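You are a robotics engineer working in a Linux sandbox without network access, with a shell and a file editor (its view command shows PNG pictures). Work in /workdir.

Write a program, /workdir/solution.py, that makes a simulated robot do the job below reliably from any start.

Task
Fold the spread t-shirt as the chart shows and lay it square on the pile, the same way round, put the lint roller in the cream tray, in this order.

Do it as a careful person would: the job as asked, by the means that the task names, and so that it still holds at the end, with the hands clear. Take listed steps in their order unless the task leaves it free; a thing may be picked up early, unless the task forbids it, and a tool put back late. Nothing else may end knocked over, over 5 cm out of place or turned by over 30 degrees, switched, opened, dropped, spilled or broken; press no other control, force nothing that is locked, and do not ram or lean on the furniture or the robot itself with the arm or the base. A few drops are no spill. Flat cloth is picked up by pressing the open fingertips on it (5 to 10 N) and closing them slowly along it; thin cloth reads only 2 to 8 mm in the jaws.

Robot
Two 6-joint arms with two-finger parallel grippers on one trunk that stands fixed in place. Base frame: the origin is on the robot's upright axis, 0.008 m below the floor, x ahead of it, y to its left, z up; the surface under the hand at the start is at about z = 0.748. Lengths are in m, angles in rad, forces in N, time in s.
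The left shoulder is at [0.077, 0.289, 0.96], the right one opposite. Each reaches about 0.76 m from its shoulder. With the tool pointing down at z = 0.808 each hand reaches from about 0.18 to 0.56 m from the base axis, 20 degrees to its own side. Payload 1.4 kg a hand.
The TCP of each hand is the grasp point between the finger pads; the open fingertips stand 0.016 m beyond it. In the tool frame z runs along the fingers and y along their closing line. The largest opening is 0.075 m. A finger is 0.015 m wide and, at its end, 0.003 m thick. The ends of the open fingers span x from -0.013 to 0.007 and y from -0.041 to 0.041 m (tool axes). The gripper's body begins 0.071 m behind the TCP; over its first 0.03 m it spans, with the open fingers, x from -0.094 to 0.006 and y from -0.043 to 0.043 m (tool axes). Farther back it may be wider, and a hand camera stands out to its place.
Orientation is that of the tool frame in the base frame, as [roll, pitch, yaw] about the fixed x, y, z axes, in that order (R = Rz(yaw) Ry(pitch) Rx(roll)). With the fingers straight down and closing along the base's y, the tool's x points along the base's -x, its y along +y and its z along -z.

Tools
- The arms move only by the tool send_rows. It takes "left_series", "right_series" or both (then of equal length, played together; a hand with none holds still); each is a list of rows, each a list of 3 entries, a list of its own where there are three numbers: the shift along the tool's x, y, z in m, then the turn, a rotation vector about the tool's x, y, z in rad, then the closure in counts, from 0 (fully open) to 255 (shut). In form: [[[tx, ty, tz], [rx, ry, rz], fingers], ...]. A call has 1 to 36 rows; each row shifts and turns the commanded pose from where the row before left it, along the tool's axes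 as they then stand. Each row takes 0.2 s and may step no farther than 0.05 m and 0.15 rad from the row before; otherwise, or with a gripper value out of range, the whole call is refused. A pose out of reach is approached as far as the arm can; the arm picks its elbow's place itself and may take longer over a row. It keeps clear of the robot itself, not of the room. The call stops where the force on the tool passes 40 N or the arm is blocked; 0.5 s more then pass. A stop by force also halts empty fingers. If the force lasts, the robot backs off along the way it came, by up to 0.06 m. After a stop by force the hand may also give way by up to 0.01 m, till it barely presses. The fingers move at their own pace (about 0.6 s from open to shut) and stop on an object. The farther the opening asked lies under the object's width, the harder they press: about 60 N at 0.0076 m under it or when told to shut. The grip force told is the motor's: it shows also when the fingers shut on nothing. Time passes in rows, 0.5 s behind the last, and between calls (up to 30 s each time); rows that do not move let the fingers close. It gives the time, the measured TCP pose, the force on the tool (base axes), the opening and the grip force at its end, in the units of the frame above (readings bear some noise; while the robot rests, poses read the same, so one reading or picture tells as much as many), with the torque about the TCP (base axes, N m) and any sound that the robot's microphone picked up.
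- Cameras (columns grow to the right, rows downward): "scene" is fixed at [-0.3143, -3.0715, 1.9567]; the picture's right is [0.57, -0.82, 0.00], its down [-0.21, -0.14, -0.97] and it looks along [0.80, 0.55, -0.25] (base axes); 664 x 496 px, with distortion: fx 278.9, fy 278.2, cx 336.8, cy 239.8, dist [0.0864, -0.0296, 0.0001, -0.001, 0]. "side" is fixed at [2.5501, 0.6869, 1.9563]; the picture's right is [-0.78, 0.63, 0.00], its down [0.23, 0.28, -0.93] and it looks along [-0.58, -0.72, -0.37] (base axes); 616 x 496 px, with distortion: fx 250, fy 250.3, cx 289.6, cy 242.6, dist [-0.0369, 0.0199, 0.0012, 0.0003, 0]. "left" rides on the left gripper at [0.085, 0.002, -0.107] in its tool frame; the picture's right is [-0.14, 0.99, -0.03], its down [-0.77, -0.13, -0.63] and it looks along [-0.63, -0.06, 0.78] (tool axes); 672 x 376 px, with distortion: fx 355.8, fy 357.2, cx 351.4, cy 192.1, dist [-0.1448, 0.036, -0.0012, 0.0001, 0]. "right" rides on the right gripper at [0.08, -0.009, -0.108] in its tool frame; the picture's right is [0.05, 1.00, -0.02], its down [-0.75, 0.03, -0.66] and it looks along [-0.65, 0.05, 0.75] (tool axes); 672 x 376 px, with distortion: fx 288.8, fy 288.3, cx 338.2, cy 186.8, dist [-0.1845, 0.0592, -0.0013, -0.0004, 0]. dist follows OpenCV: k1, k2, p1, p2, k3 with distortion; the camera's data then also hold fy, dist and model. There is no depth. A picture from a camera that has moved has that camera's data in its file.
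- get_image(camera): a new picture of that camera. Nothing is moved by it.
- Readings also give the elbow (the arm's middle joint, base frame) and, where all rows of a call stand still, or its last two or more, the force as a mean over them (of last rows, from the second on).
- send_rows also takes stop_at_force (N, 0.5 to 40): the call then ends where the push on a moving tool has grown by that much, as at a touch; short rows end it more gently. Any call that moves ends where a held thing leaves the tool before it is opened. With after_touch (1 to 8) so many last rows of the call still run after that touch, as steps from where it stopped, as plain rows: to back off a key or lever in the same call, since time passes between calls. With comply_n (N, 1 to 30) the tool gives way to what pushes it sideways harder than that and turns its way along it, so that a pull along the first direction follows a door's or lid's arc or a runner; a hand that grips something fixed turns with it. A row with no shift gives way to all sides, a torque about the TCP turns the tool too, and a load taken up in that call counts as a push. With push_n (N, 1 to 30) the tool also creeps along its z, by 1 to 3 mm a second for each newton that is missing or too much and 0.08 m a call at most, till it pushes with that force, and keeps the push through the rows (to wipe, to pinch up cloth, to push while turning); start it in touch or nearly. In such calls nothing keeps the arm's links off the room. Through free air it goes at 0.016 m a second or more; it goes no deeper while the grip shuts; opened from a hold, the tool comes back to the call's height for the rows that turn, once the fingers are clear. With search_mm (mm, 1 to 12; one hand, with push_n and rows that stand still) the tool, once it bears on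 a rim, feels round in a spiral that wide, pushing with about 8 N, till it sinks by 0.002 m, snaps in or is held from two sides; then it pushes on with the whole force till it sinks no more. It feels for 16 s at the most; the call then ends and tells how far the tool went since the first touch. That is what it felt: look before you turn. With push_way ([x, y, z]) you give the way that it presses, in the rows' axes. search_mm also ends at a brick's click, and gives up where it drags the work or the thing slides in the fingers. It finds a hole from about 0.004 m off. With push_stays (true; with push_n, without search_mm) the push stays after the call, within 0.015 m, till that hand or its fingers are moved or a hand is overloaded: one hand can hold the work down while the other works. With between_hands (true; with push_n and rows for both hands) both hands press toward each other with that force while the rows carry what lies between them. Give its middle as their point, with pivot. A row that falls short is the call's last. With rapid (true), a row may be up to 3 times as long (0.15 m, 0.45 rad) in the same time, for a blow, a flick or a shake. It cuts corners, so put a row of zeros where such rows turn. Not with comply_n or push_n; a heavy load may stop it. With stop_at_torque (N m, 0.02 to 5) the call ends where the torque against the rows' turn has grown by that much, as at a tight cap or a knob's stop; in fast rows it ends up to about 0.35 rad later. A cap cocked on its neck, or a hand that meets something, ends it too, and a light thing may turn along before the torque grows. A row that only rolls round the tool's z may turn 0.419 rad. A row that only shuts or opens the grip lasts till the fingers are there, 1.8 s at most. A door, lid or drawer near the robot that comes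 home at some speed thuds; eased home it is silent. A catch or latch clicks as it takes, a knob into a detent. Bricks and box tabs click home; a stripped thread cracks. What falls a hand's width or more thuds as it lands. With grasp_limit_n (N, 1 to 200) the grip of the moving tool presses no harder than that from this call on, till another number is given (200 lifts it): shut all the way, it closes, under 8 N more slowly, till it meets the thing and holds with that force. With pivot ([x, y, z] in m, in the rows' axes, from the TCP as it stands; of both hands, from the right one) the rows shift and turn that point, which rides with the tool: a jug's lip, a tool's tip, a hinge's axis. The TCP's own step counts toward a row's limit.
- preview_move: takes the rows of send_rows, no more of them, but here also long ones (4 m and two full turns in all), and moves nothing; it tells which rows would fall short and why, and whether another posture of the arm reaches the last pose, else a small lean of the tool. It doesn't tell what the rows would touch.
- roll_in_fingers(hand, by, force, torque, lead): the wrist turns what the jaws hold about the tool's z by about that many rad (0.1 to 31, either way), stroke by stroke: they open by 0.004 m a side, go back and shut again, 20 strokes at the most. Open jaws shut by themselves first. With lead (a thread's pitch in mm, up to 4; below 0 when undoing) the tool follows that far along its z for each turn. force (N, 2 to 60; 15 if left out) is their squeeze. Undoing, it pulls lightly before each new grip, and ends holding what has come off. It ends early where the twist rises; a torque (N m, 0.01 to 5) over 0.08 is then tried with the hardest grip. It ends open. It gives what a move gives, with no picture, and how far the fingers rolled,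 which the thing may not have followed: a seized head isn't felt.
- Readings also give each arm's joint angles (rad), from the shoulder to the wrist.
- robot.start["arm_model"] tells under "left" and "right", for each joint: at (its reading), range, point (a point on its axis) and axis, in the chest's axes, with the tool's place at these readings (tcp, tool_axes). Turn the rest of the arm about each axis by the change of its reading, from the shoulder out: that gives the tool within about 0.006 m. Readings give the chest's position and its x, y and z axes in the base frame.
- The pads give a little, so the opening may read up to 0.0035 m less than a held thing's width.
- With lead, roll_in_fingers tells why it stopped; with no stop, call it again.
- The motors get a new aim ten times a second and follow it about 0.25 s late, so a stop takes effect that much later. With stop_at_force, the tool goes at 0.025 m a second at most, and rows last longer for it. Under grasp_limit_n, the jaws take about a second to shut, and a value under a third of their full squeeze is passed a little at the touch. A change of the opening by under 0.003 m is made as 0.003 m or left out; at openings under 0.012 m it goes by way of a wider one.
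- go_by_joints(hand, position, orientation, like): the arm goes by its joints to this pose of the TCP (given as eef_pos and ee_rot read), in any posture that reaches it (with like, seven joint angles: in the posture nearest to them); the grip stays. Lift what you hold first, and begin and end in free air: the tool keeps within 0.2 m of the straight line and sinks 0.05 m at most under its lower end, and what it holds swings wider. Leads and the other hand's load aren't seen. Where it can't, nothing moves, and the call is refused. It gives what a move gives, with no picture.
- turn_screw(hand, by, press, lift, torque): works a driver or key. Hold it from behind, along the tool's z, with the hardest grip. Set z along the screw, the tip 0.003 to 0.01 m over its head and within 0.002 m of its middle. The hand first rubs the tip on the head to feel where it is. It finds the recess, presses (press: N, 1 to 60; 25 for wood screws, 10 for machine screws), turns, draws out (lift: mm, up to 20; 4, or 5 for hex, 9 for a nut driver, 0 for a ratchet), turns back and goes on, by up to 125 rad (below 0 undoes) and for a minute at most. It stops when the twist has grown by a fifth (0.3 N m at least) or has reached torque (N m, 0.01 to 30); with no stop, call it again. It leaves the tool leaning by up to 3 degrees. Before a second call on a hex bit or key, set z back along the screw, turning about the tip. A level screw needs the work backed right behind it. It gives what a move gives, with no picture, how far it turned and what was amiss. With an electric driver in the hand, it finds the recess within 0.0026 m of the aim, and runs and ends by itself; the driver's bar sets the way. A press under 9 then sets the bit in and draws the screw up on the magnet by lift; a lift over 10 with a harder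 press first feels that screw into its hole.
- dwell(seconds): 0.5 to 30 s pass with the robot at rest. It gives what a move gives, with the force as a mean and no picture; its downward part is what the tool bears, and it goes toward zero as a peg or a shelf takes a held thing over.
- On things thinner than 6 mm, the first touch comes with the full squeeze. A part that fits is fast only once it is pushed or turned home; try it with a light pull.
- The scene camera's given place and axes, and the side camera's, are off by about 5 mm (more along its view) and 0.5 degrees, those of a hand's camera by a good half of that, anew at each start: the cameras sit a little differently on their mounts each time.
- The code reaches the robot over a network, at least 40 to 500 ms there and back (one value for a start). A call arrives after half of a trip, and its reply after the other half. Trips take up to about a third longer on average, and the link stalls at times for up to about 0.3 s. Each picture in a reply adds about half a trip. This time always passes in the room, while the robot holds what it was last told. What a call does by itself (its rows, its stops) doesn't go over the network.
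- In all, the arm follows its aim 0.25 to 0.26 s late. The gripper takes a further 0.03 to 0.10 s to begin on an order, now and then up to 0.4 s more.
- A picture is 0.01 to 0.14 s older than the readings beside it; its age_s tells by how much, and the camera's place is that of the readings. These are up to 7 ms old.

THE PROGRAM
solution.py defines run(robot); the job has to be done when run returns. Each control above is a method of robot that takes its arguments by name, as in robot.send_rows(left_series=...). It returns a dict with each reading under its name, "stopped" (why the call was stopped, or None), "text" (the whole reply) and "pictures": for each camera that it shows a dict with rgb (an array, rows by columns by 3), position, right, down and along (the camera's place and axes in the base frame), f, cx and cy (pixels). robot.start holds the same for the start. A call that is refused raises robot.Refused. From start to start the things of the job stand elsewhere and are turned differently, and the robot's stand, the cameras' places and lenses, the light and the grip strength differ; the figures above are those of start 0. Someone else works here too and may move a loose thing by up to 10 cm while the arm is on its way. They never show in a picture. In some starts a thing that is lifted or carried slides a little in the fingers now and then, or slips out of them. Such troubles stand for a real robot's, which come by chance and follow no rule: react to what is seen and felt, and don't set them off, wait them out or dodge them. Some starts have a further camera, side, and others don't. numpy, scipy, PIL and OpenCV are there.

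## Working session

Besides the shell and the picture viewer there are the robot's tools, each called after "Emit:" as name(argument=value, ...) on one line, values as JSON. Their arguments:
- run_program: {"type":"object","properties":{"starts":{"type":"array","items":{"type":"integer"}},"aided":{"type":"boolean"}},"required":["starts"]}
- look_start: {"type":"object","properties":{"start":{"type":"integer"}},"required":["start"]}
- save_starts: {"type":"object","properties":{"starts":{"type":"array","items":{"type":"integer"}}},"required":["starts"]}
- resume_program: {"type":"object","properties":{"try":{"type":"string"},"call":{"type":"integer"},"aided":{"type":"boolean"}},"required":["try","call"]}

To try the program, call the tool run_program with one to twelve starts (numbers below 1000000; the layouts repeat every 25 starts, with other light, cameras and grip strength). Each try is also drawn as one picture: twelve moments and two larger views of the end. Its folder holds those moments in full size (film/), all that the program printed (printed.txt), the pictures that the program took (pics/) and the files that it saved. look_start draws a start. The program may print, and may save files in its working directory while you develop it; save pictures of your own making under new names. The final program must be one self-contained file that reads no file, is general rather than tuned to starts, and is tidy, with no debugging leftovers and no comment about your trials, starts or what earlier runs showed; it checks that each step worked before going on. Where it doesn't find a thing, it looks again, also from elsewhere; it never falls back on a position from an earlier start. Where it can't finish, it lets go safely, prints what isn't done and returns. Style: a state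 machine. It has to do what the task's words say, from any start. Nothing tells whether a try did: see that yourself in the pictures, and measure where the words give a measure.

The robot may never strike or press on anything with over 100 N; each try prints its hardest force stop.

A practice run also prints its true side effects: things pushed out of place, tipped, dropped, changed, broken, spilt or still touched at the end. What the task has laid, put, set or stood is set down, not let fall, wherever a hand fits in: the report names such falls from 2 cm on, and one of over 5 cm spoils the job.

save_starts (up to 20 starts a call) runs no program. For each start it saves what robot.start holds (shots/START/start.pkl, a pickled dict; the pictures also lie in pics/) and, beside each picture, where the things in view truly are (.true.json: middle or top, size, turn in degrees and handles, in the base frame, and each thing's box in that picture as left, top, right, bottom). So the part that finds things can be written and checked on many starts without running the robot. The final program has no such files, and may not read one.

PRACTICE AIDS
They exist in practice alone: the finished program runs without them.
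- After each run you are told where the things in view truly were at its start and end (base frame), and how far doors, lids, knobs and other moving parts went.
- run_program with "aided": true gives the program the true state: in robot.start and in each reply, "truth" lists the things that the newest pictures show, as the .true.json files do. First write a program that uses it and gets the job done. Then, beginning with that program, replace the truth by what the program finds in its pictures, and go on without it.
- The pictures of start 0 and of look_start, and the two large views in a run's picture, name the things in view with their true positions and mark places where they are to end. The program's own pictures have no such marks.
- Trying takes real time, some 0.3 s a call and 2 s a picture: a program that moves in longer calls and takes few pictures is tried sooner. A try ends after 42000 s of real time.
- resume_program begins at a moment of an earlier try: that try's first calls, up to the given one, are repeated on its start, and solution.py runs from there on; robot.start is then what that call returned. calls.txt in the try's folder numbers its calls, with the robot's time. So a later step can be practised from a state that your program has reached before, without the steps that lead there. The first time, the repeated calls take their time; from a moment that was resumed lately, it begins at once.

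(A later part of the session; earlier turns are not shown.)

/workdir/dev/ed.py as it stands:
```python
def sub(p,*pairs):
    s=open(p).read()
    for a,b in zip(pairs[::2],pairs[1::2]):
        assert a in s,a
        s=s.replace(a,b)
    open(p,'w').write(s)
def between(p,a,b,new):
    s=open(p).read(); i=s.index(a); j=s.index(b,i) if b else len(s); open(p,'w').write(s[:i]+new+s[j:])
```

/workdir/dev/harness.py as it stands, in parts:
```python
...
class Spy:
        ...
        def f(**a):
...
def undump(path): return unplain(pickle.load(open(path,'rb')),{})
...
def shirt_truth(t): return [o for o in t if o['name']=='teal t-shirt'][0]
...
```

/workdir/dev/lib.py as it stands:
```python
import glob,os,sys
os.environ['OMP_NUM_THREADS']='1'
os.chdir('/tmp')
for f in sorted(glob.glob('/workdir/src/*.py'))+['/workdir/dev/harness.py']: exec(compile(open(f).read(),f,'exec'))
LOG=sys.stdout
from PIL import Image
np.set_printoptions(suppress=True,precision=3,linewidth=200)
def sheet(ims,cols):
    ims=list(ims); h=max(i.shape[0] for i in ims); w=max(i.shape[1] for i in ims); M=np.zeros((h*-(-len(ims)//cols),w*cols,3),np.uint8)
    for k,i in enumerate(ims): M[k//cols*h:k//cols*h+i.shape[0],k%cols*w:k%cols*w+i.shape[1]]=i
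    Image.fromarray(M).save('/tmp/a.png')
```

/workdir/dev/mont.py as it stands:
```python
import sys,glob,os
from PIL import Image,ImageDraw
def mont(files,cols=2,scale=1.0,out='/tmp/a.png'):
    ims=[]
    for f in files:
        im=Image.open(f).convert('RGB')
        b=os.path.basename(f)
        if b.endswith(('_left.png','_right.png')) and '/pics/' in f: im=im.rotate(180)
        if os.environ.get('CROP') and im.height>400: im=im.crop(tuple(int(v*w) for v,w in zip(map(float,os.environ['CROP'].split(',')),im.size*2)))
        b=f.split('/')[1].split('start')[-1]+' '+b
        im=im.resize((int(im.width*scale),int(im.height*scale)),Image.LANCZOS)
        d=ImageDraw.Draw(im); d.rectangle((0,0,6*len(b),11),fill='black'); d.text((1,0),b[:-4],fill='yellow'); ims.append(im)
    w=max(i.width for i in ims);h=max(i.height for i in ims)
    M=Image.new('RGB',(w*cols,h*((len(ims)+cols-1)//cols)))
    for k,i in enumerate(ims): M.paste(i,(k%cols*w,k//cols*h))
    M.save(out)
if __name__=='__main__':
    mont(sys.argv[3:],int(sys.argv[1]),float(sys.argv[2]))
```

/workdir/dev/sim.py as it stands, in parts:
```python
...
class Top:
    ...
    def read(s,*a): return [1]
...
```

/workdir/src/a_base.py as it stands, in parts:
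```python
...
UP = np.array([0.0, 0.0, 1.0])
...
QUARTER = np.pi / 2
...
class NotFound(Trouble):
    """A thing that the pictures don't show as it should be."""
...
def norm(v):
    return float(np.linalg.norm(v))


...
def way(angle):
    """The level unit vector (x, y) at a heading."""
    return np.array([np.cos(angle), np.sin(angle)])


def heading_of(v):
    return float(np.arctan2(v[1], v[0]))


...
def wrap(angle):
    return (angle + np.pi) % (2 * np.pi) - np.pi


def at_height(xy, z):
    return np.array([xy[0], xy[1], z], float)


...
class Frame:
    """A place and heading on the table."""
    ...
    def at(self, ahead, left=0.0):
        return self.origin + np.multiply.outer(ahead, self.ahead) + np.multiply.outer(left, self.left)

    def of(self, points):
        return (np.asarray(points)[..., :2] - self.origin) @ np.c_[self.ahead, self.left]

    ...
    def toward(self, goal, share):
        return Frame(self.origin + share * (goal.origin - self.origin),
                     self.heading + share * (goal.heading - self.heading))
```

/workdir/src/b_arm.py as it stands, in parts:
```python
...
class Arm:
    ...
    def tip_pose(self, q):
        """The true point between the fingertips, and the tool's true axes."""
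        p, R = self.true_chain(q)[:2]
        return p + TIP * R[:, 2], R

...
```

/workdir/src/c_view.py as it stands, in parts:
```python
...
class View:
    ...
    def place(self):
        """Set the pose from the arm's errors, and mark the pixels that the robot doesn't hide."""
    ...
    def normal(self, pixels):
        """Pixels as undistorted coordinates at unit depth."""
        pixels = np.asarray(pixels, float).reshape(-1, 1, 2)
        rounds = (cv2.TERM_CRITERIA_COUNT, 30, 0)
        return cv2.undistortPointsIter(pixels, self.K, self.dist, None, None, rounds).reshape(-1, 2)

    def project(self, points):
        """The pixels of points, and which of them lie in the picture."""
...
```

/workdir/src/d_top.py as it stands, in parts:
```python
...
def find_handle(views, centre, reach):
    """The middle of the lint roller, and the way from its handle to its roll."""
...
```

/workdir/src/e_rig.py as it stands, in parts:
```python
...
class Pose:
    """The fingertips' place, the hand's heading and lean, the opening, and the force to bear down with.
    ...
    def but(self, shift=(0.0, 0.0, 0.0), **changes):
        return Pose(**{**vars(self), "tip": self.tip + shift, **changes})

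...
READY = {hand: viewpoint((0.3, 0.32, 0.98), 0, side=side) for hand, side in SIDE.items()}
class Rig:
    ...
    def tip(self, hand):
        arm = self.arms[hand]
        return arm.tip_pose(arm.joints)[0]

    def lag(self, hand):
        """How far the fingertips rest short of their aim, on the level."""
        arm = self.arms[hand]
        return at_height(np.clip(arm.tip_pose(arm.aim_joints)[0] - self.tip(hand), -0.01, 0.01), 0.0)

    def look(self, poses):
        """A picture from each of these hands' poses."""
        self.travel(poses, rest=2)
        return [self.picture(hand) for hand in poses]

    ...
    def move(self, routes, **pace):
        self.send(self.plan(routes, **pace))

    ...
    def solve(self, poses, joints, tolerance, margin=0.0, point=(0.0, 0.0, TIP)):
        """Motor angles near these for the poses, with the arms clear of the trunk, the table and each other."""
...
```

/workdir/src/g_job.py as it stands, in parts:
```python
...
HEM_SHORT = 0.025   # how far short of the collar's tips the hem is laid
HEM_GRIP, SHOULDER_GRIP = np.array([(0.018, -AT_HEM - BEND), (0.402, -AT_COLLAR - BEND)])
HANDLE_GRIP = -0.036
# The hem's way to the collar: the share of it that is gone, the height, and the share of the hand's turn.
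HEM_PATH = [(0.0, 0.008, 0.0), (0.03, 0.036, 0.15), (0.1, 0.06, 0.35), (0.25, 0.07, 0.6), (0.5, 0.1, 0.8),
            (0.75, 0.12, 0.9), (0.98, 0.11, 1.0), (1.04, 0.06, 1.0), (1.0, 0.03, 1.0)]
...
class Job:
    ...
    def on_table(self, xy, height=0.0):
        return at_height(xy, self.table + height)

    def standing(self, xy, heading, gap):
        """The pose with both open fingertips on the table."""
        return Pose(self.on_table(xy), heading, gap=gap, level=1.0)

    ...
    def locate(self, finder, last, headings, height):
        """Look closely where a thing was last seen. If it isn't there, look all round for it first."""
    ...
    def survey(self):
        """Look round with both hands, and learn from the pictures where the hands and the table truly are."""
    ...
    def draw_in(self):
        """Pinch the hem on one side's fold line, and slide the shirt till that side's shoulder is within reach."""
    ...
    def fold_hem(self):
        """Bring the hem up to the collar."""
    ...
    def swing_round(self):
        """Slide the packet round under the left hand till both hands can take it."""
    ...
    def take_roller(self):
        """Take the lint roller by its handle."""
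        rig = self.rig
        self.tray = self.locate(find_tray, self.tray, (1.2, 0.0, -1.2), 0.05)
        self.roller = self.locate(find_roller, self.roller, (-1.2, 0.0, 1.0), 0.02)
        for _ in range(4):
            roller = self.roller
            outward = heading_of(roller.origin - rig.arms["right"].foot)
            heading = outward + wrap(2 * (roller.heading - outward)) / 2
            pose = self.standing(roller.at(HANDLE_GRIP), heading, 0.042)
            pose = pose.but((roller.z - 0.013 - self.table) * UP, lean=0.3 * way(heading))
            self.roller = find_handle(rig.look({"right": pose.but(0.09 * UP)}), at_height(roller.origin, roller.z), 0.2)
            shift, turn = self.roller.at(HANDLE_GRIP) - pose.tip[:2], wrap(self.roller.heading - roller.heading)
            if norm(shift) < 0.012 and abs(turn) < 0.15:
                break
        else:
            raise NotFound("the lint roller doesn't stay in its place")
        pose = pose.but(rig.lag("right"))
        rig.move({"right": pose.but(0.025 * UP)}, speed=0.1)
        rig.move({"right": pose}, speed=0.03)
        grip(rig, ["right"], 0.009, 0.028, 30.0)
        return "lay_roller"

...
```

```bash
cd /workdir; for d in runs/042_*; do echo "${d#runs/} $(grep 'fit half' $d/log.txt | tail -1 | cut -d']' -f2-) | $(grep 'fit stri' $d/log.txt | head -1| cut -d']' -f2-) | $(grep near/far $d/log.txt | cut -c20-)"; grep -E '!!|RETRY|EXC' $d/log.txt | cut -c1-170; done; sed -n '/^take_roller/,$p' runs/042_start175/log.txt; python3 dev/mont.py 4 1 runs/042_*/s*final.png
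```

```text
042_start150  86 [0.082, 0.098] 0.99 |  87 [0.18, 0.183, 0.429] 1.0 |  [9, 3, 3, -6] centre [-14, -5] neck 9 top 24 mean 19 n3 | seen [-3, -2, 6, 6, 20] -1
042_start155  87 [0.084, 0.088] 0.98 |  87 [0.179, 0.185, 0.432] 0.99 |  [6, -6, -27, 7] centre [-7, -6] neck 5 top 21 mean 18 n3 | seen [-1, -6, 6, 19, 16] -2
042_start157  86 [0.083, 0.092] 1.0 |  87 [0.156, 0.177, 0.437] 0.98 |  [-15, -5, 12, 2] centre [-29, 2] neck 9 top 29 mean 21 n3 | seen [-3, 4, -16, 1, 28] -1
042_start158  88 [0.079, 0.081] 0.99 |  89 [0.182, 0.177, 0.436] 0.99 |  [9, 2, -1, 12] centre [-9, 10] neck -4 top 18 mean 17 n3 | seen [4, 6, 13, 13, 12] -1
042_start159  87 [0.085, 0.094] 0.99 |  86 [0.178, 0.176, 0.433] 0.99 |  [0, 21, 8, -9] centre [-10, 3] neck 30 top 18 mean 18 n3 | seen [2, 4, 10, 6, 16] 4
042_start162  86 [0.078, 0.098] 0.99 |  87 [0.172, 0.184, 0.44] 0.99 |  [-2, 30, -10, -12] centre [-15, -5] neck 3 top 22 mean 21 n3 | seen [-4, -6, 3, 4, 24] -3
042_start163  84 [0.071, 0.095] 0.99 |  86 [0.168, 0.193, 0.436] 0.99 |  [-11, 2, -5, 13] centre [-22, 4] neck 6 top 22 mean 18 n3 | seen [-10, 4, 22, 12, 20] 1
042_start166  84 [0.075, 0.094] 0.94 |  85 [0.174, 0.196, 0.427] 0.99 |  [5, 4, -11, -3] centre [-16, -2] neck 11 top 22 mean 19 n3 | seen [-4, -3, 2, 12, 20] -2
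042_start171  85 [0.078, 0.102] 1.0 |  87 [0.18, 0.197, 0.44] 0.99 |  [-3, -1, -2, 2] centre [-17, -3] neck -6 top 25 mean 20 n3 | seen [-4, -4, 7, 13, 20] -1
042_start175  87 [0.084, 0.09] 0.99 |  88 [0.174, 0.173, 0.434] 0.99 |  [-3, 10, -6, -15] centre [-17, -5] neck 18 top 25 mean 20 n3 | seen [-3, -6, 11, 3, 20] -1
 RETRY NotFound("the lint roller isn't to be seen")
 RETRY NotFound("the lint roller isn't to be seen")
 RETRY NotFound("the lint roller isn't to be seen")
EXC [('main', 1602), ('drive', 1575)] Trouble('too often')
042_start180  88 [0.087, 0.082] 0.93 |  89 [0.184, 0.174, 0.427] 0.99 |  [19, 40, 4, -6] centre [-2, 1] neck 20 top 20 mean 18 n3 | seen [5, 1, 12, 3, 16] -1
042_start183  88 [0.082, 0.082] 0.98 |  87 [0.172, 0.176, 0.43] 0.97 |  [5, 15, 19, -1] centre [-9, 13] neck 14 top 23 mean 19 n3 | seen [0, 9, 9, 0, 20] 2
take_roller 212
 fit tray [0.581, -0.279] 89 [0.248, 0.081] 0.79
 fit tray [0.581, -0.281] 89 [0.247, 0.082] 1.0
 fit hand [0.403, -0.413] -28 [1.051] 1.0
 fit hand [0.404, -0.413] -28 [1.054] 0.95
 fit hand [0.403, -0.412] -27 [1.032] 1.0
 fit hand [0.405, -0.412] -26 [1.053] 1.0
 fit hand [0.417, -0.424] -33 [1.021] 0.7
 fit hand [0.418, -0.415] -17 [1.033] 0.63
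 RETRY NotFound("the lint roller isn't to be seen")
take_roller 236
 fit tray [0.581, -0.28] 89 [0.249, 0.082] 1.0
 fit hand [0.403, -0.412] -27 [1.03] 1.0
 fit hand [0.404, -0.412] -26 [1.052] 1.0
 fit hand [0.416, -0.423] -32 [1.029] 0.73
 fit hand [0.417, -0.417] -17 [1.05] 0.6
 RETRY NotFound("the lint roller isn't to be seen")
take_roller 260
 fit tray [0.581, -0.28] 89 [0.248, 0.082] 1.0
 fit hand [0.403, -0.412] -27 [1.033] 1.0
 fit hand [0.404, -0.412] -27 [1.058] 1.0
 fit hand [0.416, -0.424] -32 [1.03] 0.73
 fit hand [0.416, -0.417] -15 [1.088] 0.63
 RETRY NotFound("the lint roller isn't to be seen")
take_roller 284
EXC [('main', 1602), ('drive', 1575)] Trouble('too often')
```

View /tmp/a.png

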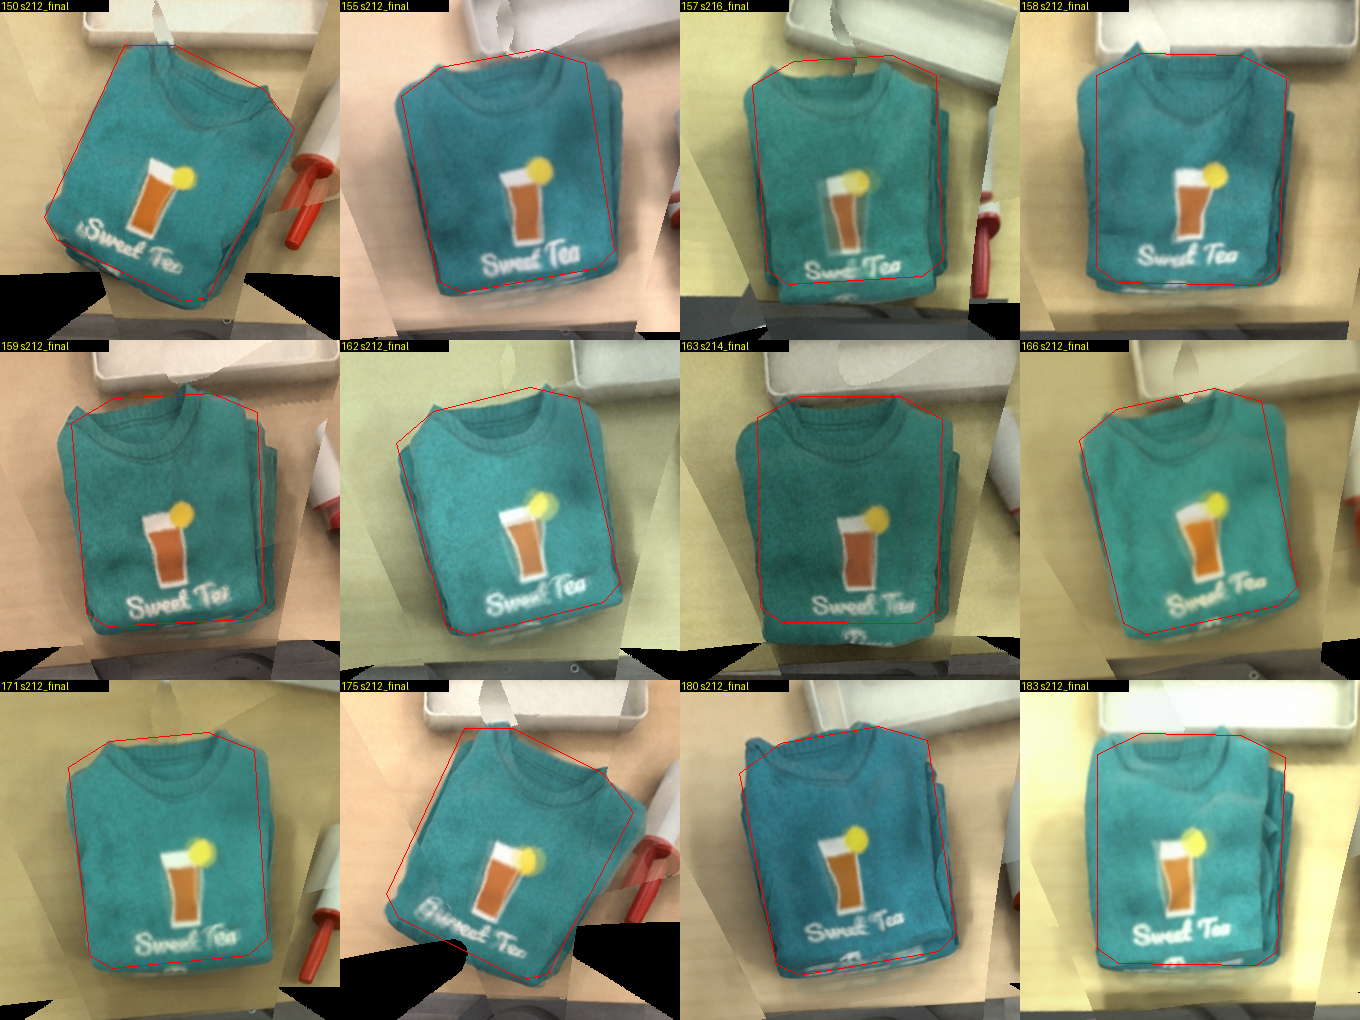

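```bash
cd /workdir; sed -n 200,280p src/d_top.py; ls runs/042_start175/ | grep roller | head -12; ls runs/042_start175/pics | tail -4; python3 dev/mont.py 3 1 $(ls runs/042_start175/s*hand.png | head -3) $(ls runs/042_start175/pics/*.png | tail -1)
```

```text
            met = np.isfinite(offsets) & wanted
            goals = points + offsets[:, None] * normals
            values = least_squares(lambda v: np.r_[((rim(v)[0] - goals) * normals).sum(1)[met], 0.05 * (v - first)],
                                   values, loss="soft_l1", f_scale=0.003).x
        visible = wanted & (self.read(self.seen, points) > 0.999)
        return Frame(values[:2], values[2]), values[3:], met.sum() / max(visible.sum(), 0.6 * wanted.sum())

    def find(self, shape, sizes, heading, spread):
        """Like fit, for a shape that lies anywhere in view at about that heading."""
        return self.fit(shape, sizes, self.search(shape(*sizes), heading + np.arange(-spread, spread + 0.01, 0.08)))


class RimView(TopView):
    """A top view in which a thing shows as a line with nothing beside it."""
    REACHES = (0.015, 0.012, 0.01)

    def evidence(self):
        return [cv2.dilate(self.seen * self.value, disc(2))]

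    def stencils(self, inside):
        line = inside - cv2.erode(inside, disc(1))
        beside = cv2.erode(inside, disc(3)) + cv2.dilate(inside, disc(7)) - cv2.dilate(inside, disc(2))
        return [line / line.sum() - 2.2 * beside / beside.sum()]


class Thing(Frame):
    """Something that has been found: its frame, length and width, height, and the share of its outline that shows."""

    def __init__(self, frame, sizes, z, share):
        super().__init__(frame.origin, frame.heading)
        self.sizes, self.z, self.share = np.array(sizes), z, share


def in_focus(views, near, reach, paint, levels):
    """The top view of the level on which the pictures agree best."""
    return max((TopView(views, at_height(near, z), reach, paint) for z in levels),
               key=lambda top: (top.votes ** 3).sum() / (top.votes.sum() + 1))


def find_pile(views, table, near, reach):
    """The top shirt of the pile, which is the only cloth that stands high above the table."""
    high = TopView(views, at_height(near, table + 0.05), reach, folded, 0.8)
    middle = high.search(0.11 * np.array([way(a) for a in np.arange(0, 6.2, 0.4)]), [0.0]).origin
    printed = in_focus(views, middle, 0.11, motif, table + np.arange(0.03, 0.12, 0.004))
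    if printed.mask.sum() < 150:
        raise NotFound("no print shows on top of the pile")
    to_collar = heading_of(middle - np.median(printed.grid[printed.mask], 0))
    top = TopView(views, at_height(middle, printed.z - 0.01), 0.2, folded, 0.8)
    frame, sizes, share = top.find(packet_outline, PACKET, to_collar, 0.56)
    if share < 0.6:
        raise NotFound("the pile's outline isn't clear")
    return Thing(frame, sizes, printed.z, share)


def find_handle(views, centre, reach):
    """The middle of the lint roller, and the way from its handle to its roll."""
    top = TopView(views, centre, reach, scarlet, 0.3)
    frame, (scale,), share = top.find(handle_outline, [1.0], 0.0, np.pi)
    ahead, left = frame.of(top.grid[top.joined(frame.at(*handle_outline(scale).T))]).T
    if share < 0.6 or len(ahead) < 150 or not 0.05 < np.ptp(ahead) < 0.125 or np.ptp(left) > 0.065:
        raise NotFound("the lint roller isn't to be seen")
    if np.ptp(left[ahead < ahead.min() + 0.015]) > np.ptp(left[ahead > ahead.max() - 0.015]):
        frame = frame.moved(ahead.min() + 0.005, turn=np.pi)
    return Thing(frame, ROLLER, centre[2], share)


def find_roller(views, table, near, reach):
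    """The lint roller, also where it lies on something."""
    near = find_handle(views, at_height(near, table + 0.02), reach).at(-0.04)
    z = in_focus(views, near, 0.07, scarlet, table + np.arange(0.012, 0.06, 0.004)).z
    return find_handle(views, at_height(near, max(table + 0.016, z - 0.01)), 0.12)


def find_tray(views, table, near, reach):
    """The middle of the tray, and the way along it."""
    top = RimView(views, at_height(near, table + 0.031), reach, ridge, 0.3)
    frame, sizes, share = top.find(tray_outline, TRAY, QUARTER, QUARTER)
    if share < 0.3 or (np.abs(sizes - TRAY) > 0.025).any():
        raise NotFound("the tray isn't to be seen")
    return Thing(frame, sizes, top.z, share)

at212_take_roller.pkl
at236_take_roller.pkl
at260_take_roller.pkl
at284_take_roller.pkl
s212_take_roller-tray.png
s221_take_roller-hand.png
s221_take_roller-tray.png
s230_take_roller-hand.png
s233_take_roller-hand.png
s236_take_roller-hand.png
s245_take_roller-tray.png
s254_take_roller-hand.png
318_right.json
318_right.png
322_right.json
322_right.png
```

View /tmp/a.png

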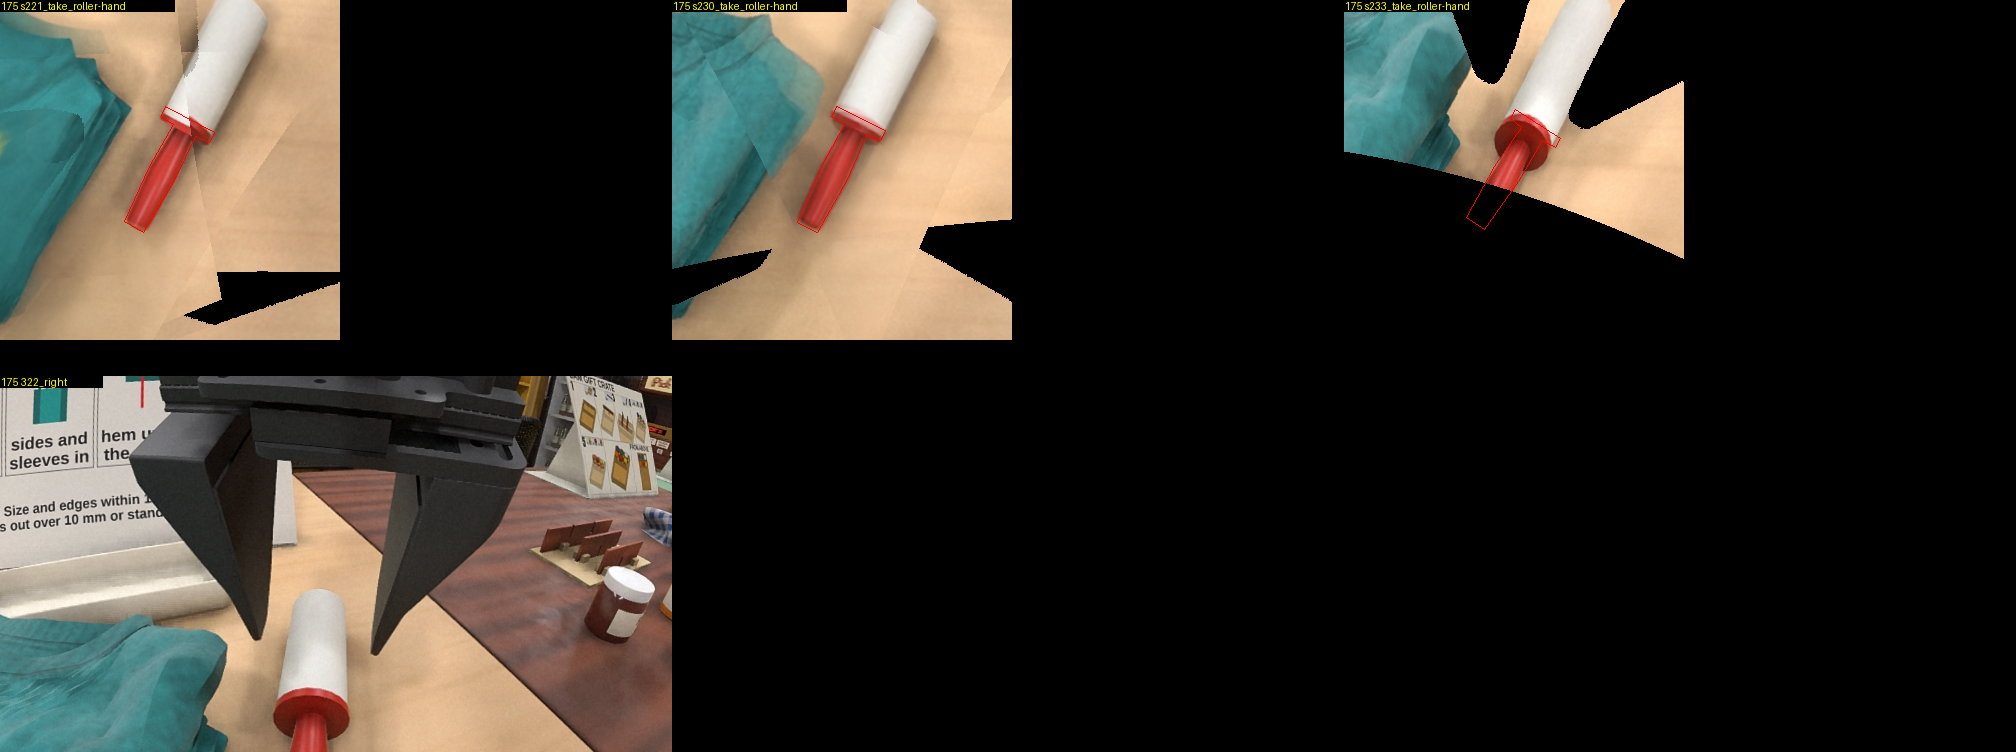

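```bash
cd /workdir; sed -n 1,75p src/c_view.py; cd dev; cat > t35.py <<'E'
exec(open('/workdir/dev/lib.py').read())
import json
R=[];seen=set()
for d in sorted(glob.glob('/workdir/runs/0[34]*/survey.pkl')):
    s=int(d.split('start')[1].split('/')[0])
    if s in seen: continue
    seen.add(s)
    try: V=undump(d)['views']
    except Exception as e: continue
    for v in V[:2]:
        if not R: print(vars(v).keys())
        R.append(1)
    break
E
python3 t35.py; ls ../shots | wc -l; cat ../runs/042_start175/pics/322_right.json | head -c 900
```

```text
# ---------------------------------------------------------------- pictures

class View:
    """A hand camera's picture with the camera's true pose (columns of R: right, down, along)."""

    def __init__(self, picture, arm, other):
        self.rgb = np.ascontiguousarray(picture["rgb"], dtype=np.uint8)
        self.K = np.array([[picture["f"], 0, picture["cx"]],
                           [0, picture.get("fy", picture["f"]), picture["cy"]], [0, 0, 1.0]])
        self.dist = np.array(picture.get("dist", np.zeros(5)), float)
        self.arm, self.joints, self.opening = arm, arm.joints, arm.opening
        self.other, self.other_joints = other, other.joints
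        p, R = arm.chain(arm.joints)[:2]
        axes = Rotation.from_matrix(np.array([picture[k] for k in ("right", "down", "along")]).T)
        self.mount = (R.T @ (np.array(picture["position"]) - p), R.T @ axes.as_matrix())
        self.paints = {}
        self.place()

    def painted(self, paint):
        """The picture as marked by a function that picks pixels."""
        if paint.__name__ not in self.paints:
            self.paints[paint.__name__] = paint(self)
        return self.paints[paint.__name__].astype(np.float32)

    def place(self):
        """Set the pose from the arm's errors, and mark the pixels that the robot doesn't hide."""
        self.p, self.R = self.arm.camera_pose(self.joints, self.mount)
        p, R = self.arm.true_chain(self.joints)[:2]
        hidden = np.zeros(self.rgb.shape[:2], np.uint8)
        half = self.opening / 2
        finger = [(-0.007, 0.003, 0.004, 0.018), (-0.024, 0.004, 0.012, -0.01), (-0.07, 0.006, 0.034, -0.062),
                  (-0.07, 0.006, 0.034, -0.085)]
        solids = [[(x, side * y, z) for x0, x1, thick, z in finger for x in (x0, x1) for y in (half, half + thick)]
                  for side in (-1, 1)]
        solids.append([(x, y, z) for x in (-0.094, 0.008) for y in np.linspace(-0.058, 0.058, 5)
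                       for z in (-0.068, -0.11)])
        for solid in solids:
            pixels = self.project(p + np.array(solid) @ R.T)[0]
            cv2.fillConvexPoly(hidden, cv2.convexHull(pixels.astype(np.int32)), 1)
        hidden = cv2.dilate(hidden, cv2.getStructuringElement(cv2.MORPH_ELLIPSE, (25, 25)))
        centres = Body(self.other, self.other_joints).balls
        depths = (centres - self.p) @ self.R[:, 2]
        for centre, pixel, depth, radius in zip(centres, self.project(centres)[0], depths, Body.RADII):
            if depth > 0.45 * norm(centre - self.p):
                size = 1.15 * self.K[0, 0] * (radius + 0.012) / depth
                cv2.circle(hidden, (int(pixel[0]), int(pixel[1])), int(size), 1, -1)
        self.clear = hidden == 0

    def normal(self, pixels):
        """Pixels as undistorted coordinates at unit depth."""
        pixels = np.asarray(pixels, float).reshape(-1, 1, 2)
        rounds = (cv2.TERM_CRITERIA_COUNT, 30, 0)
        return cv2.undistortPointsIter(pixels, self.K, self.dist, None, None, rounds).reshape(-1, 2)

    def project(self, points):
        """The pixels of points, and which of them lie in the picture."""
        c = (np.asarray(points, float).reshape(-1, 3) - self.p) @ self.R
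        depth = np.maximum(c[:, 2], 1e-3)
        x, y = np.clip(c[:, 0] / depth, -3, 3), np.clip(c[:, 1] / depth, -3, 3)
        k1, k2, p1, p2, k3 = self.dist
        r = np.minimum(x * x + y * y, 3.0)
        gain = 1 + r * (k1 + r * (k2 + r * k3))
        u = self.K[0, 0] * (x * gain + 2 * p1 * x * y + p2 * (r + 2 * x * x)) + self.K[0, 2]
        v = self.K[1, 1] * (y * gain + p1 * (r + 2 * y * y) + 2 * p2 * x * y) + self.K[1, 2]
        rows, columns = self.rgb.shape[:2]
        inside = (c[:, 2] > 0.02) & (r < 3.0) & (u >= 1) & (v >= 1) & (u <= columns - 2) & (v <= rows - 2)
        return np.c_[u, v], inside

    def sample(self, image, points):
        """An image's values at a grid of points, and which of the points are in plain sight."""
        pixels, inside = self.project(points)
        pixels = pixels.reshape(points.shape[:2] + (2,)).astype(np.float32)
        clear = cv2.remap(self.clear.astype(np.uint8), pixels, None, cv2.INTER_NEAREST) > 0
        return cv2.remap(image, pixels, None, cv2.INTER_LINEAR), clear & inside.reshape(clear.shape)

dict_keys(['rgb', 'K', 'dist', 'arm', 'joints', 'opening', 'other', 'other_joints', 'mount', 'p', 'R', 'clear', 'paints'])
25
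{"position": [0.291, -0.3533, 0.9387], "right": [0.4569, 0.8831, -0.1062], "down": [0.5113, -0.1631, 0.8439], "along": [0.7279, -0.4399, -0.526], "f": 368.3, "cx": 326.7, "cy": 178.3, "fy": 368.6, "dist": [-0.1836, 0.0351, -0.0013, 0.0003, 0], "model": "radial", "age_s": 0.03}
```

```bash
cd /workdir/dev; cat > t35.py <<'E'
exec(open('/workdir/dev/lib.py').read())
import copy
def render(v,F,z):
    im=np.zeros_like(v.rgb); im[:]=(220,190,140); S=[]
    for a in np.arange(-.084,.096,.002):
        r=np.interp(a,[-.084,-.04,-.0045,-.0035,.1],[.008,.0105,.009,.02,.02]); r=r if a<.004 else .018
        t=np.linspace(0,6.28,20); P=np.concatenate([np.c_[F.at(np.full(20,b),r*np.cos(t)),z+r*np.sin(t)] for b in (a,a+.002)])
        S.append((-norm(P.mean(0)-v.p),a,P))
    for _,a,P in sorted(S,key=lambda s:s[0]): cv2.fillConvexPoly(im,cv2.convexHull(v.project(P)[0].astype(np.int32)),(190,40,30) if a<.004 else (220,220,220))
    return im
C=[];seen=set()
for d in sorted(glob.glob('/workdir/runs/04*')+glob.glob('/workdir/runs/03[35]*')):
    s=int(d.split('start')[1])
    if s in seen: continue
    seen.add(s); D=undump(sorted(glob.glob(d+'/at*draw_in.pkl'))[0]); v=undump(d+'/survey.pkl')['views'][1]; v.arm=D['rig'].arms['right']
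    n=v.normal([(336,0),(336,375)]); ray=np.c_[n,[1,1]]@v.mount[1].T; x=v.mount[0][0]+ray[:,0]/ray[:,2]*(.2-v.mount[0][2])
    C.append((round(x.max(),3),s,D['job'],v))
C.sort(key=lambda c:c[0]); print([c[:2] for c in C])
for back,up in [(0,.09),(.03,.09),(.045,.09),(.06,.09),(.05,.11)]:
  print('back',back,up)
  for x,s,j,v in C[:2]+C[len(C)//2:][:1]+C[-1:]:
    out=[]
    for o,h in [((.403,-.412),-.47),((.31,-.45),0),((.35,-.35),.45),((.36,-.52),-.1),((.4,-.45),3.0),((.4,-.45),1.3)]:
        F=Frame(o,h); outward=heading_of(F.origin-v.arm.foot); hd=outward+wrap(2*(h-outward))/2
        pose=j.standing(F.at(HANDLE_GRIP),hd,.042).but(.005*UP,lean=.3*way(hd))
        try: v.joints=j.rig.solve({'right':pose.but(at_height(-back*way(hd),up))},{'right':j.rig.solve({'right':READY['right']},{'right':v.arm.joints},.02)['right']},.02)['right']
        except Unreachable: out.append('unreach'); continue
        v.opening=.042; v.paints={}; v.place(); v.rgb=render(v,F,j.table+.019)
        try: r=find_handle([v],at_height(o,j.table+.018),.2); out.append(f'{1e3*norm(r.at(HANDLE_GRIP)-pose.tip[:2]):.0f}/{wrap(r.heading-h):.2f}/{r.share:.1f}')
        except NotFound: out.append('NF')
    print('  ',s,x,out)
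E
time python3 t35.py
```

```text
[(np.float64(-0.006), 175), (np.float64(0.015), 150), (np.float64(0.026), 133), (np.float64(0.027), 84), (np.float64(0.031), 95), (np.float64(0.033), 89), (np.float64(0.035), 169), (np.float64(0.035), 55), (np.float64(0.036), 80), (np.float64(0.037), 130), (np.float64(0.037), 50), (np.float64(0.039), 75), (np.float64(0.039), 163), (np.float64(0.042), 157), (np.float64(0.044), 159), (np.float64(0.045), 78), (np.float64(0.045), 100), (np.float64(0.046), 105), (np.float64(0.048), 85), (np.float64(0.048), 86), (np.float64(0.048), 125), (np.float64(0.048), 162), (np.float64(0.048), 171), (np.float64(0.05), 174), (np.float64(0.053), 108), (np.float64(0.059), 180), (np.float64(0.059), 183), (np.float64(0.06), 166), (np.float64(0.062), 81), (np.float64(0.065), 83), (np.float64(0.066), 168), (np.float64(0.068), 155), (np.float64(0.073), 167), (np.float64(0.078), 97), (np.float64(0.079), 82), (np.float64(0.087), 158), (np.float64(0.098), 172), (np.float64(0.105), 58)]
back 0 0.09
   175 -0.006 ['17/-0.11/0.8', '17/0.01/0.8', '16/-0.14/0.8', '17/0.04/0.9', '6/-0.03/0.8', '7/0.03/0.8']
   150 0.015 ['18/-0.09/0.8', '17/0.02/0.8', '19/-0.01/1.0', '18/-0.00/0.8', '6/-0.02/1.0', '5/0.01/1.0']
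   86 0.048 ['17/0.00/0.9', '17/0.01/0.9', '17/0.02/0.9', '18/0.01/0.8', '7/-0.01/1.0', '7/0.01/1.0']
   58 0.105 ['17/-0.01/0.9', '16/-0.01/0.9', '19/0.01/0.9', '18/-0.00/0.9', '6/-0.01/1.0', '7/-0.00/1.0']
back 0.03 0.09
   175 -0.006 ['22/0.04/0.8', '22/0.02/0.8', '21/0.05/0.8', '21/0.08/0.8', '10/-0.01/0.9', '10/0.01/0.9']
   150 0.015 ['22/0.04/0.8', '22/0.03/0.8', '20/0.04/0.8', '22/-0.01/0.8', '9/-0.01/1.0', '9/-0.00/1.0']
   86 0.048 ['20/-0.02/0.9', '19/-0.01/0.9', '19/-0.02/0.9', '20/-0.03/0.9', '9/-0.01/1.0', '9/0.00/1.0']
   58 0.105 ['20/-0.02/0.9', '20/0.02/0.9', '22/0.00/0.9', '20/0.02/0.9', '10/-0.01/1.0', '9/-0.00/1.0']
back 0.045 0.09
   175 -0.006 ['23/0.08/0.7', '23/0.07/0.7', '23/0.08/0.7', '23/0.11/0.7', '10/-0.01/1.0', '10/0.00/1.0']
   150 0.015 ['21/0.06/0.8', '21/0.05/0.8', '21/0.05/0.8', '20/0.06/0.9', '11/-0.01/1.0', '11/0.00/1.0']
   86 0.048 ['22/0.01/0.9', '21/-0.01/0.9', '22/0.02/0.9', '20/0.00/0.9', '11/-0.02/1.0', '11/0.00/1.0']
   58 0.105 ['22/0.09/0.8', '21/0.09/0.9', '21/0.08/0.9', '23/0.07/0.9', '11/-0.01/1.0', '11/-0.00/1.0']
back 0.06 0.09
   175 -0.006 ['22/0.05/0.8', '23/0.07/0.8', '22/0.08/0.8', '19/0.07/0.8', '11/-0.01/1.0', '11/0.00/1.0']
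   150 0.015 ['22/0.05/0.8', '23/0.08/0.8', '23/0.06/0.8', '22/0.08/0.8', '12/-0.02/1.0', '12/0.00/1.0']
   86 0.048 ['24/0.02/0.8', '23/-0.02/0.9', '24/0.02/0.9', '23/0.03/0.9', '12/-0.01/1.0', '12/0.01/1.0']
   58 0.105 ['25/0.09/0.8', '24/0.09/0.8', '24/0.09/0.8', '24/0.10/0.8', '12/0.00/1.0', '12/0.01/1.0']
back 0.05 0.11
   175 -0.006 ['21/0.01/0.9', '20/0.02/0.8', '22/-0.02/0.8', '20/0.05/0.8', '9/-0.01/1.0', '10/-0.00/1.0']
   150 0.015 ['19/-0.02/0.9', '18/-0.01/0.9', '18/-0.01/0.9', '19/-0.03/0.9', '9/-0.01/1.0', '9/0.00/1.0']
   86 0.048 ['19/-0.01/0.9', '19/-0.01/0.9', '19/-0.02/0.9', '20/0.01/0.9', '9/-0.00/1.0', '10/-0.00/1.0']
   58 0.105 ['22/-0.02/0.9', '20/-0.01/0.9', '22/-0.03/0.9', '21/0.02/0.9', '10/-0.01/1.0', '10/0.00/1.0']
real	0m21.568s
user	0m17.775s
sys	0m1.282s
```

```bash
cd /workdir/dev; python3 - <<'E'
from ed import *
g='/workdir/src/g_job.py'
between(g,'        self.roller = self.locate(find_roller, self.roller, (-1.2, 0.0, 1.0), 0.02)','        rig.move({"right": pose}, speed=0.03)','''        self.roller = roller = self.locate(find_roller, self.roller, (-1.2, 0.0, 1.0), 0.02)
        outward = heading_of(roller.origin - rig.arms["right"].foot)
        heading = outward + wrap(2 * (roller.heading - outward)) / 2
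        pose = self.standing(roller.at(HANDLE_GRIP), heading, 0.042)
        pose = pose.but((roller.z - 0.013 - self.table) * UP, lean=0.3 * way(heading))
        views = rig.look({"right": pose.but(at_height(-0.06 * way(heading), 0.11))})
        seen = find_handle(views, at_height(roller.origin, roller.z), 0.2)
        aside = roller.of(seen.at(-0.045))[1]
        if norm(seen.origin - roller.origin) > 0.035 or abs(aside) > 0.012 or seen.ahead @ roller.ahead < 0.98:
            raise NotFound("the lint roller has been moved")
        pose = pose.but(at_height(aside * roller.left, 0.0))
        rig.move({"right": pose.but(0.035 * UP)}, speed=0.1, rest=1)
        pose = pose.but(rig.lag("right"))
''')
sub(g,'        pose = pose.but(rig.lag("right"))\n        rig.move({"right": pose}, speed=0.03)','        rig.move({"right": pose.but(rig.lag("right"))}, speed=0.03)','HANDLE_GRIP = -0.036','HANDLE_GRIP = -0.025')
E
cd ..; python3 dev/mont.py 4 1 runs/042_*/s*inspect-pack.png
```

```text
(no output)
```

View /tmp/a.png

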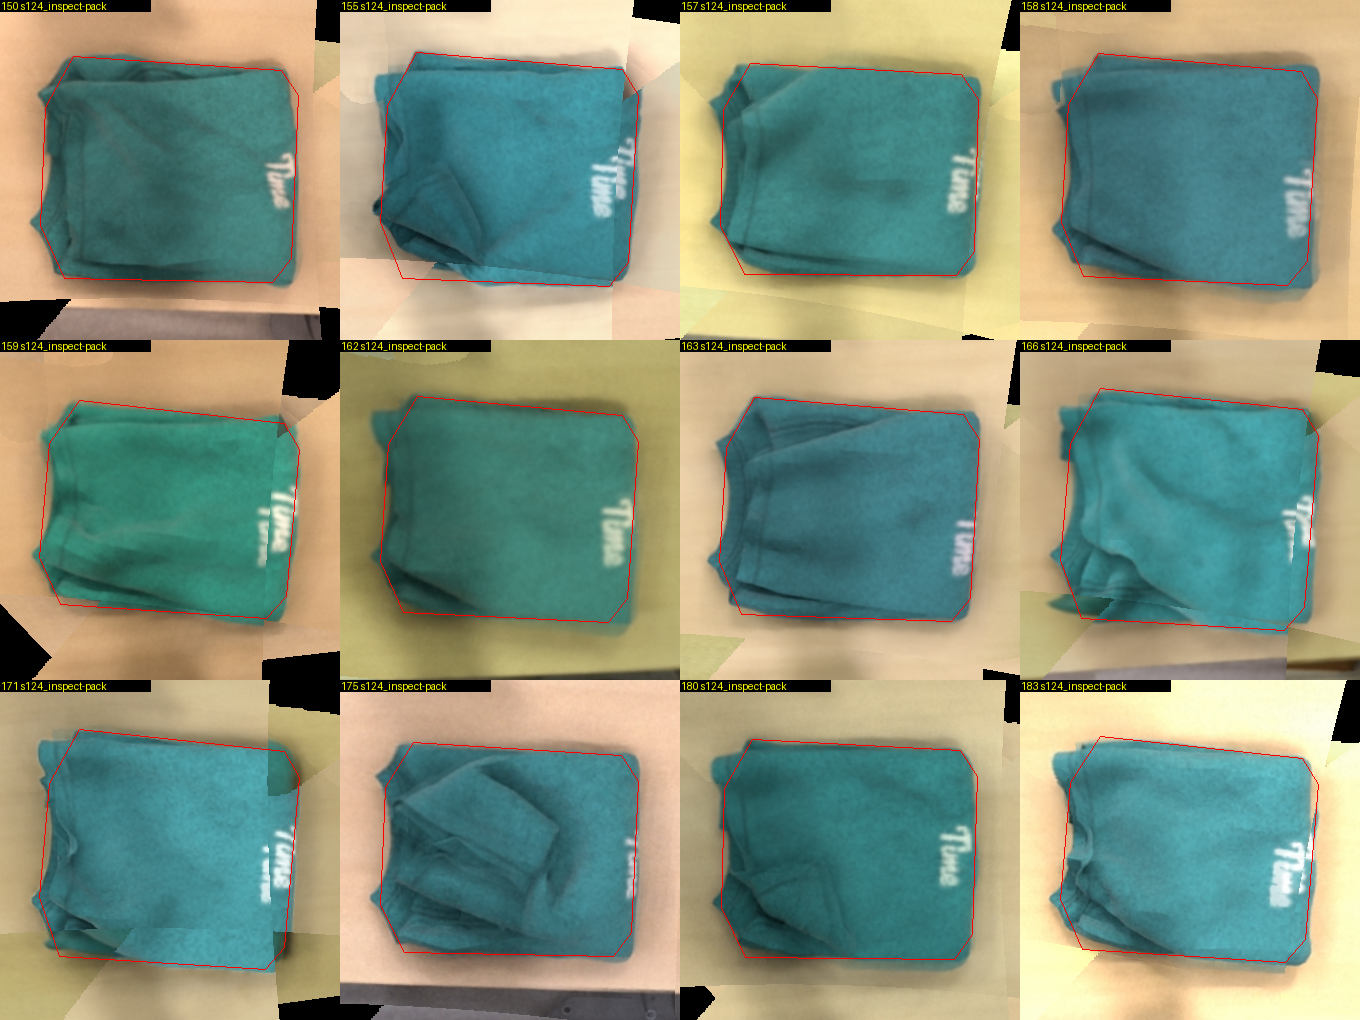

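```bash
cd /workdir/dev; cat > t36.py <<'E'
exec(open('/workdir/dev/lib.py').read())
for d in sorted(glob.glob('/workdir/runs/042*')):
    D=undump(sorted(glob.glob(d+'/at*fold_hem.pkl'))[0]); j=D['job']; rig=j.rig; strip=j.shirt; length=j.sizes[2]
    depth, heading = 0.028, strip.heading - QUARTER
    held=j.standing(strip.at(depth),heading,0.0); end = Pose(j.on_table(strip.at(length - HEM_SHORT - depth), 0.03), heading, -0.9 * strip.ahead)
    route = [held.toward(end, turned).but(tip=j.on_table(held.toward(end, gone).tip, height)) for gone, height, turned in HEM_PATH]
    q=rig.solve({'left':READY['left']},{'left':rig.arms['left'].joints},.05); o=[]
    for p in route:
        q=rig.solve({'left':p},q,.02); R=rig.arms['left'].tip_pose(q['left'])[1]; x=-R[:,0]; o.append('%d/%d'%(np.degrees(heading_of(x[:2])-heading),np.degrees(np.arcsin(x[2]))))
    A=undump(sorted(glob.glob(d+'/at*swing_round.pkl'))[0]); f=lambda D:np.rint(1e3*strip.of(np.array(shirt_truth(D['truth'])['own_corners'][:2]+[shirt_truth(D['truth'])['neck']]))).astype(int).tolist()
    log=open(d+'/log.txt').read(); print(d[-3:],' '.join(o[::2]),f(D),f(A),re.findall(r'fold_hem.*\n(.*)\n(.*)',log)[0])
E
python3 t36.py; sed -n '/def wishes/,/def hindr/p' ../src/b_arm.py
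```

```text
150 0/0 0/0 0/0 3/2 0/0 [[4, -34], [6, 22], [422, -14]] [[422, -23], [374, -7], [420, -14]] (' shut l4.0[-1, 3, -3]', ' end l3.6[1, 1, 1]')
155 0/0 0/0 0/0 4/3 0/0 [[6, -25], [-4, 26], [424, -13]] [[418, -27], [427, 34], [412, -13]] (' shut l3.1[1, 2, -2]', ' end l2.7[0, 2, 1]')
157 0/0 0/0 0/0 0/0 0/0 [[13, -33], [9, -15], [428, -13]] [[290, -32], [411, -12], [425, -11]] (' shut l3.1[-2, 2, -2]', ' end l3.1[1, 4, 0]')
158 0/0 0/0 0/0 0/0 0/0 [[13, -32], [5, 13], [431, -12]] [[423, -40], [377, -8], [422, -13]] (' shut l2.7[-2, 3, -4]', ' end l2.6[0, 4, 2]')
159 0/0 0/0 0/0 2/1 0/0 [[8, -25], [8, 12], [429, -12]] [[418, -7], [393, -31], [423, -11]] (' shut l2.4[-4, 3, -4]', ' end l2.2[0, 4, 1]')
162 0/0 0/0 0/0 2/1 0/0 [[9, -26], [11, 8], [432, -17]] [[429, -34], [322, -17], [422, -18]] (' shut l3.6[-2, 2, -3]', ' end l3.2[2, 4, 3]')
163 0/0 0/0 0/0 2/1 0/0 [[8, -40], [15, -9], [428, -13]] [[337, 19], [405, -18], [426, -12]] (' shut l3.0[-1, 4, -2]', ' end l2.7[0, 1, 2]')
166 0/0 0/0 0/0 4/3 1/0 [[0, -33], [13, 13], [419, -7]] [[426, -43], [289, -3], [417, -7]] (' shut l4.2[-1, 5, -3]', ' end l3.5[0, 0, 1]')
171 0/0 0/0 0/0 4/4 1/0 [[6, -34], [9, 9], [429, -8]] [[426, -48], [330, -4], [426, -9]] (' shut l3.1[-1, 8, -3]', ' end l3.1[1, 3, 1]')
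175 0/0 0/0 0/0 3/2 0/0 [[8, -27], [4, 3], [425, -16]] [[414, -29], [412, 11], [418, -15]] (' shut l2.2[-3, 4, -3]', ' end l1.8[-3, 3, 2]')
180 0/0 0/0 0/0 3/2 0/0 [[7, -33], [8, 29], [423, -18]] [[433, -36], [405, 23], [423, -18]] (' shut l3.7[-2, 4, -3]', ' end l3.3[0, 2, 2]')
183 0/0 0/0 0/0 1/0 0/0 [[6, -21], [6, 12], [426, -14]] [[424, -37], [316, -12], [420, -13]] (' shut l3.5[-1, 3, -5]', ' end l3.1[1, 3, 1]')
    def wishes(self, pose, point):
        """Slopes and misses: a point of the tool is to be in place, and its axes as near to the pose's as may be."""
        at = self.p + self.R @ point
        yield np.cross(self.axes, at - self.points).T, pose.tip - at
        yield 0.02 * self.axes.T, 0.02 * rotvec(pose.R @ self.R.T)
        yield 0.2 * pose.level * np.cross(self.axes, self.R[:, 1])[:, 2:].T, 0.2 * pose.level * (pose.R - self.R)[2:, 1]
```

```bash
cd /workdir; cat dev/e22.py; ls runs/042_start155/at*fold_hem* runs/042_start175/at*fold_hem*; sed -n 98,104p runs/042_start155/calls.txt | cut -c1-80; ls runs/039_start130/*.pkl | head -3; sed -n 97,101p runs/035_start130/calls.txt | cut -c1-80
```

```text
def load(robot):
    """Find the saved state that matches the resumed moment."""
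    import glob
    q=np.array(robot.start['left_joint angles'])[Arm.JOINTS]; qr=np.array(robot.start['right_joint angles'])[Arm.JOINTS]
    for f in sorted(glob.glob(f'/workdir/runs/*_start{START}/at*.pkl'),reverse=True):
        d=undump(f); A=d['rig'].arms
        if np.abs(A['left'].joints-q).max()+np.abs(A['right'].joints-qr).max()<.0045 and (not SRC or any(s in f for s in SRC)):
            robot=Spy(robot,d['n']); d['rig'].robot=robot; say('from',f); return robot,d['job'],f.split('/')[-1][6:-4]
def main(robot):
    robot,job,state=load(robot); instrument(robot); rig=job.rig; job.visits=Counter(job.visits)
    if state=='stack' and rig.arms['left'].gap>0: state='take_packet'
    if 'setup' in globals(): setup(robot,job)
    last=[]
    wrap_after(Job,'look_at',lambda r,*a,**k:last.__setitem__(slice(None),r))
    def located(now,self,finder,*a):
        if STATE[0]=='check_stack':
            b=job.pile; keep(robot,'final',drawn(last,at_height(b.origin,b.z+.012),.17,None,[b.at(*packet_outline(*b.sizes).T)],step=.001))
            say(verdict(robot.truth,b.heading),'| seen',np.rint(1e3*np.r_[b.of(now.origin),now.sizes-b.sizes,now.z-b.z]).astype(int).tolist(),round(np.degrees(now.heading-b.heading)))
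    wrap_after(Job,'locate',located)
    drive(robot,job,state,UNTIL)
runs/042_start155/at101_fold_hem.pkl
runs/042_start175/at101_fold_hem.pkl
98 159.3 s preview_move
99 163.4 s send_rows
100 163.6 s get_image
101 164.2 s get_image
102 164.9 s preview_move
103 167.1 s send_rows
104 167.4 s preview_move
runs/039_start130/at099_slant.pkl
runs/039_start130/at109_inspect.pkl
runs/039_start130/at117_fold_hem.pkl
97 121.1 s send_rows
98 121.1 s get_image
99 121.2 s get_image
100 121.5 s preview_move
101 123.5 s send_rows
```

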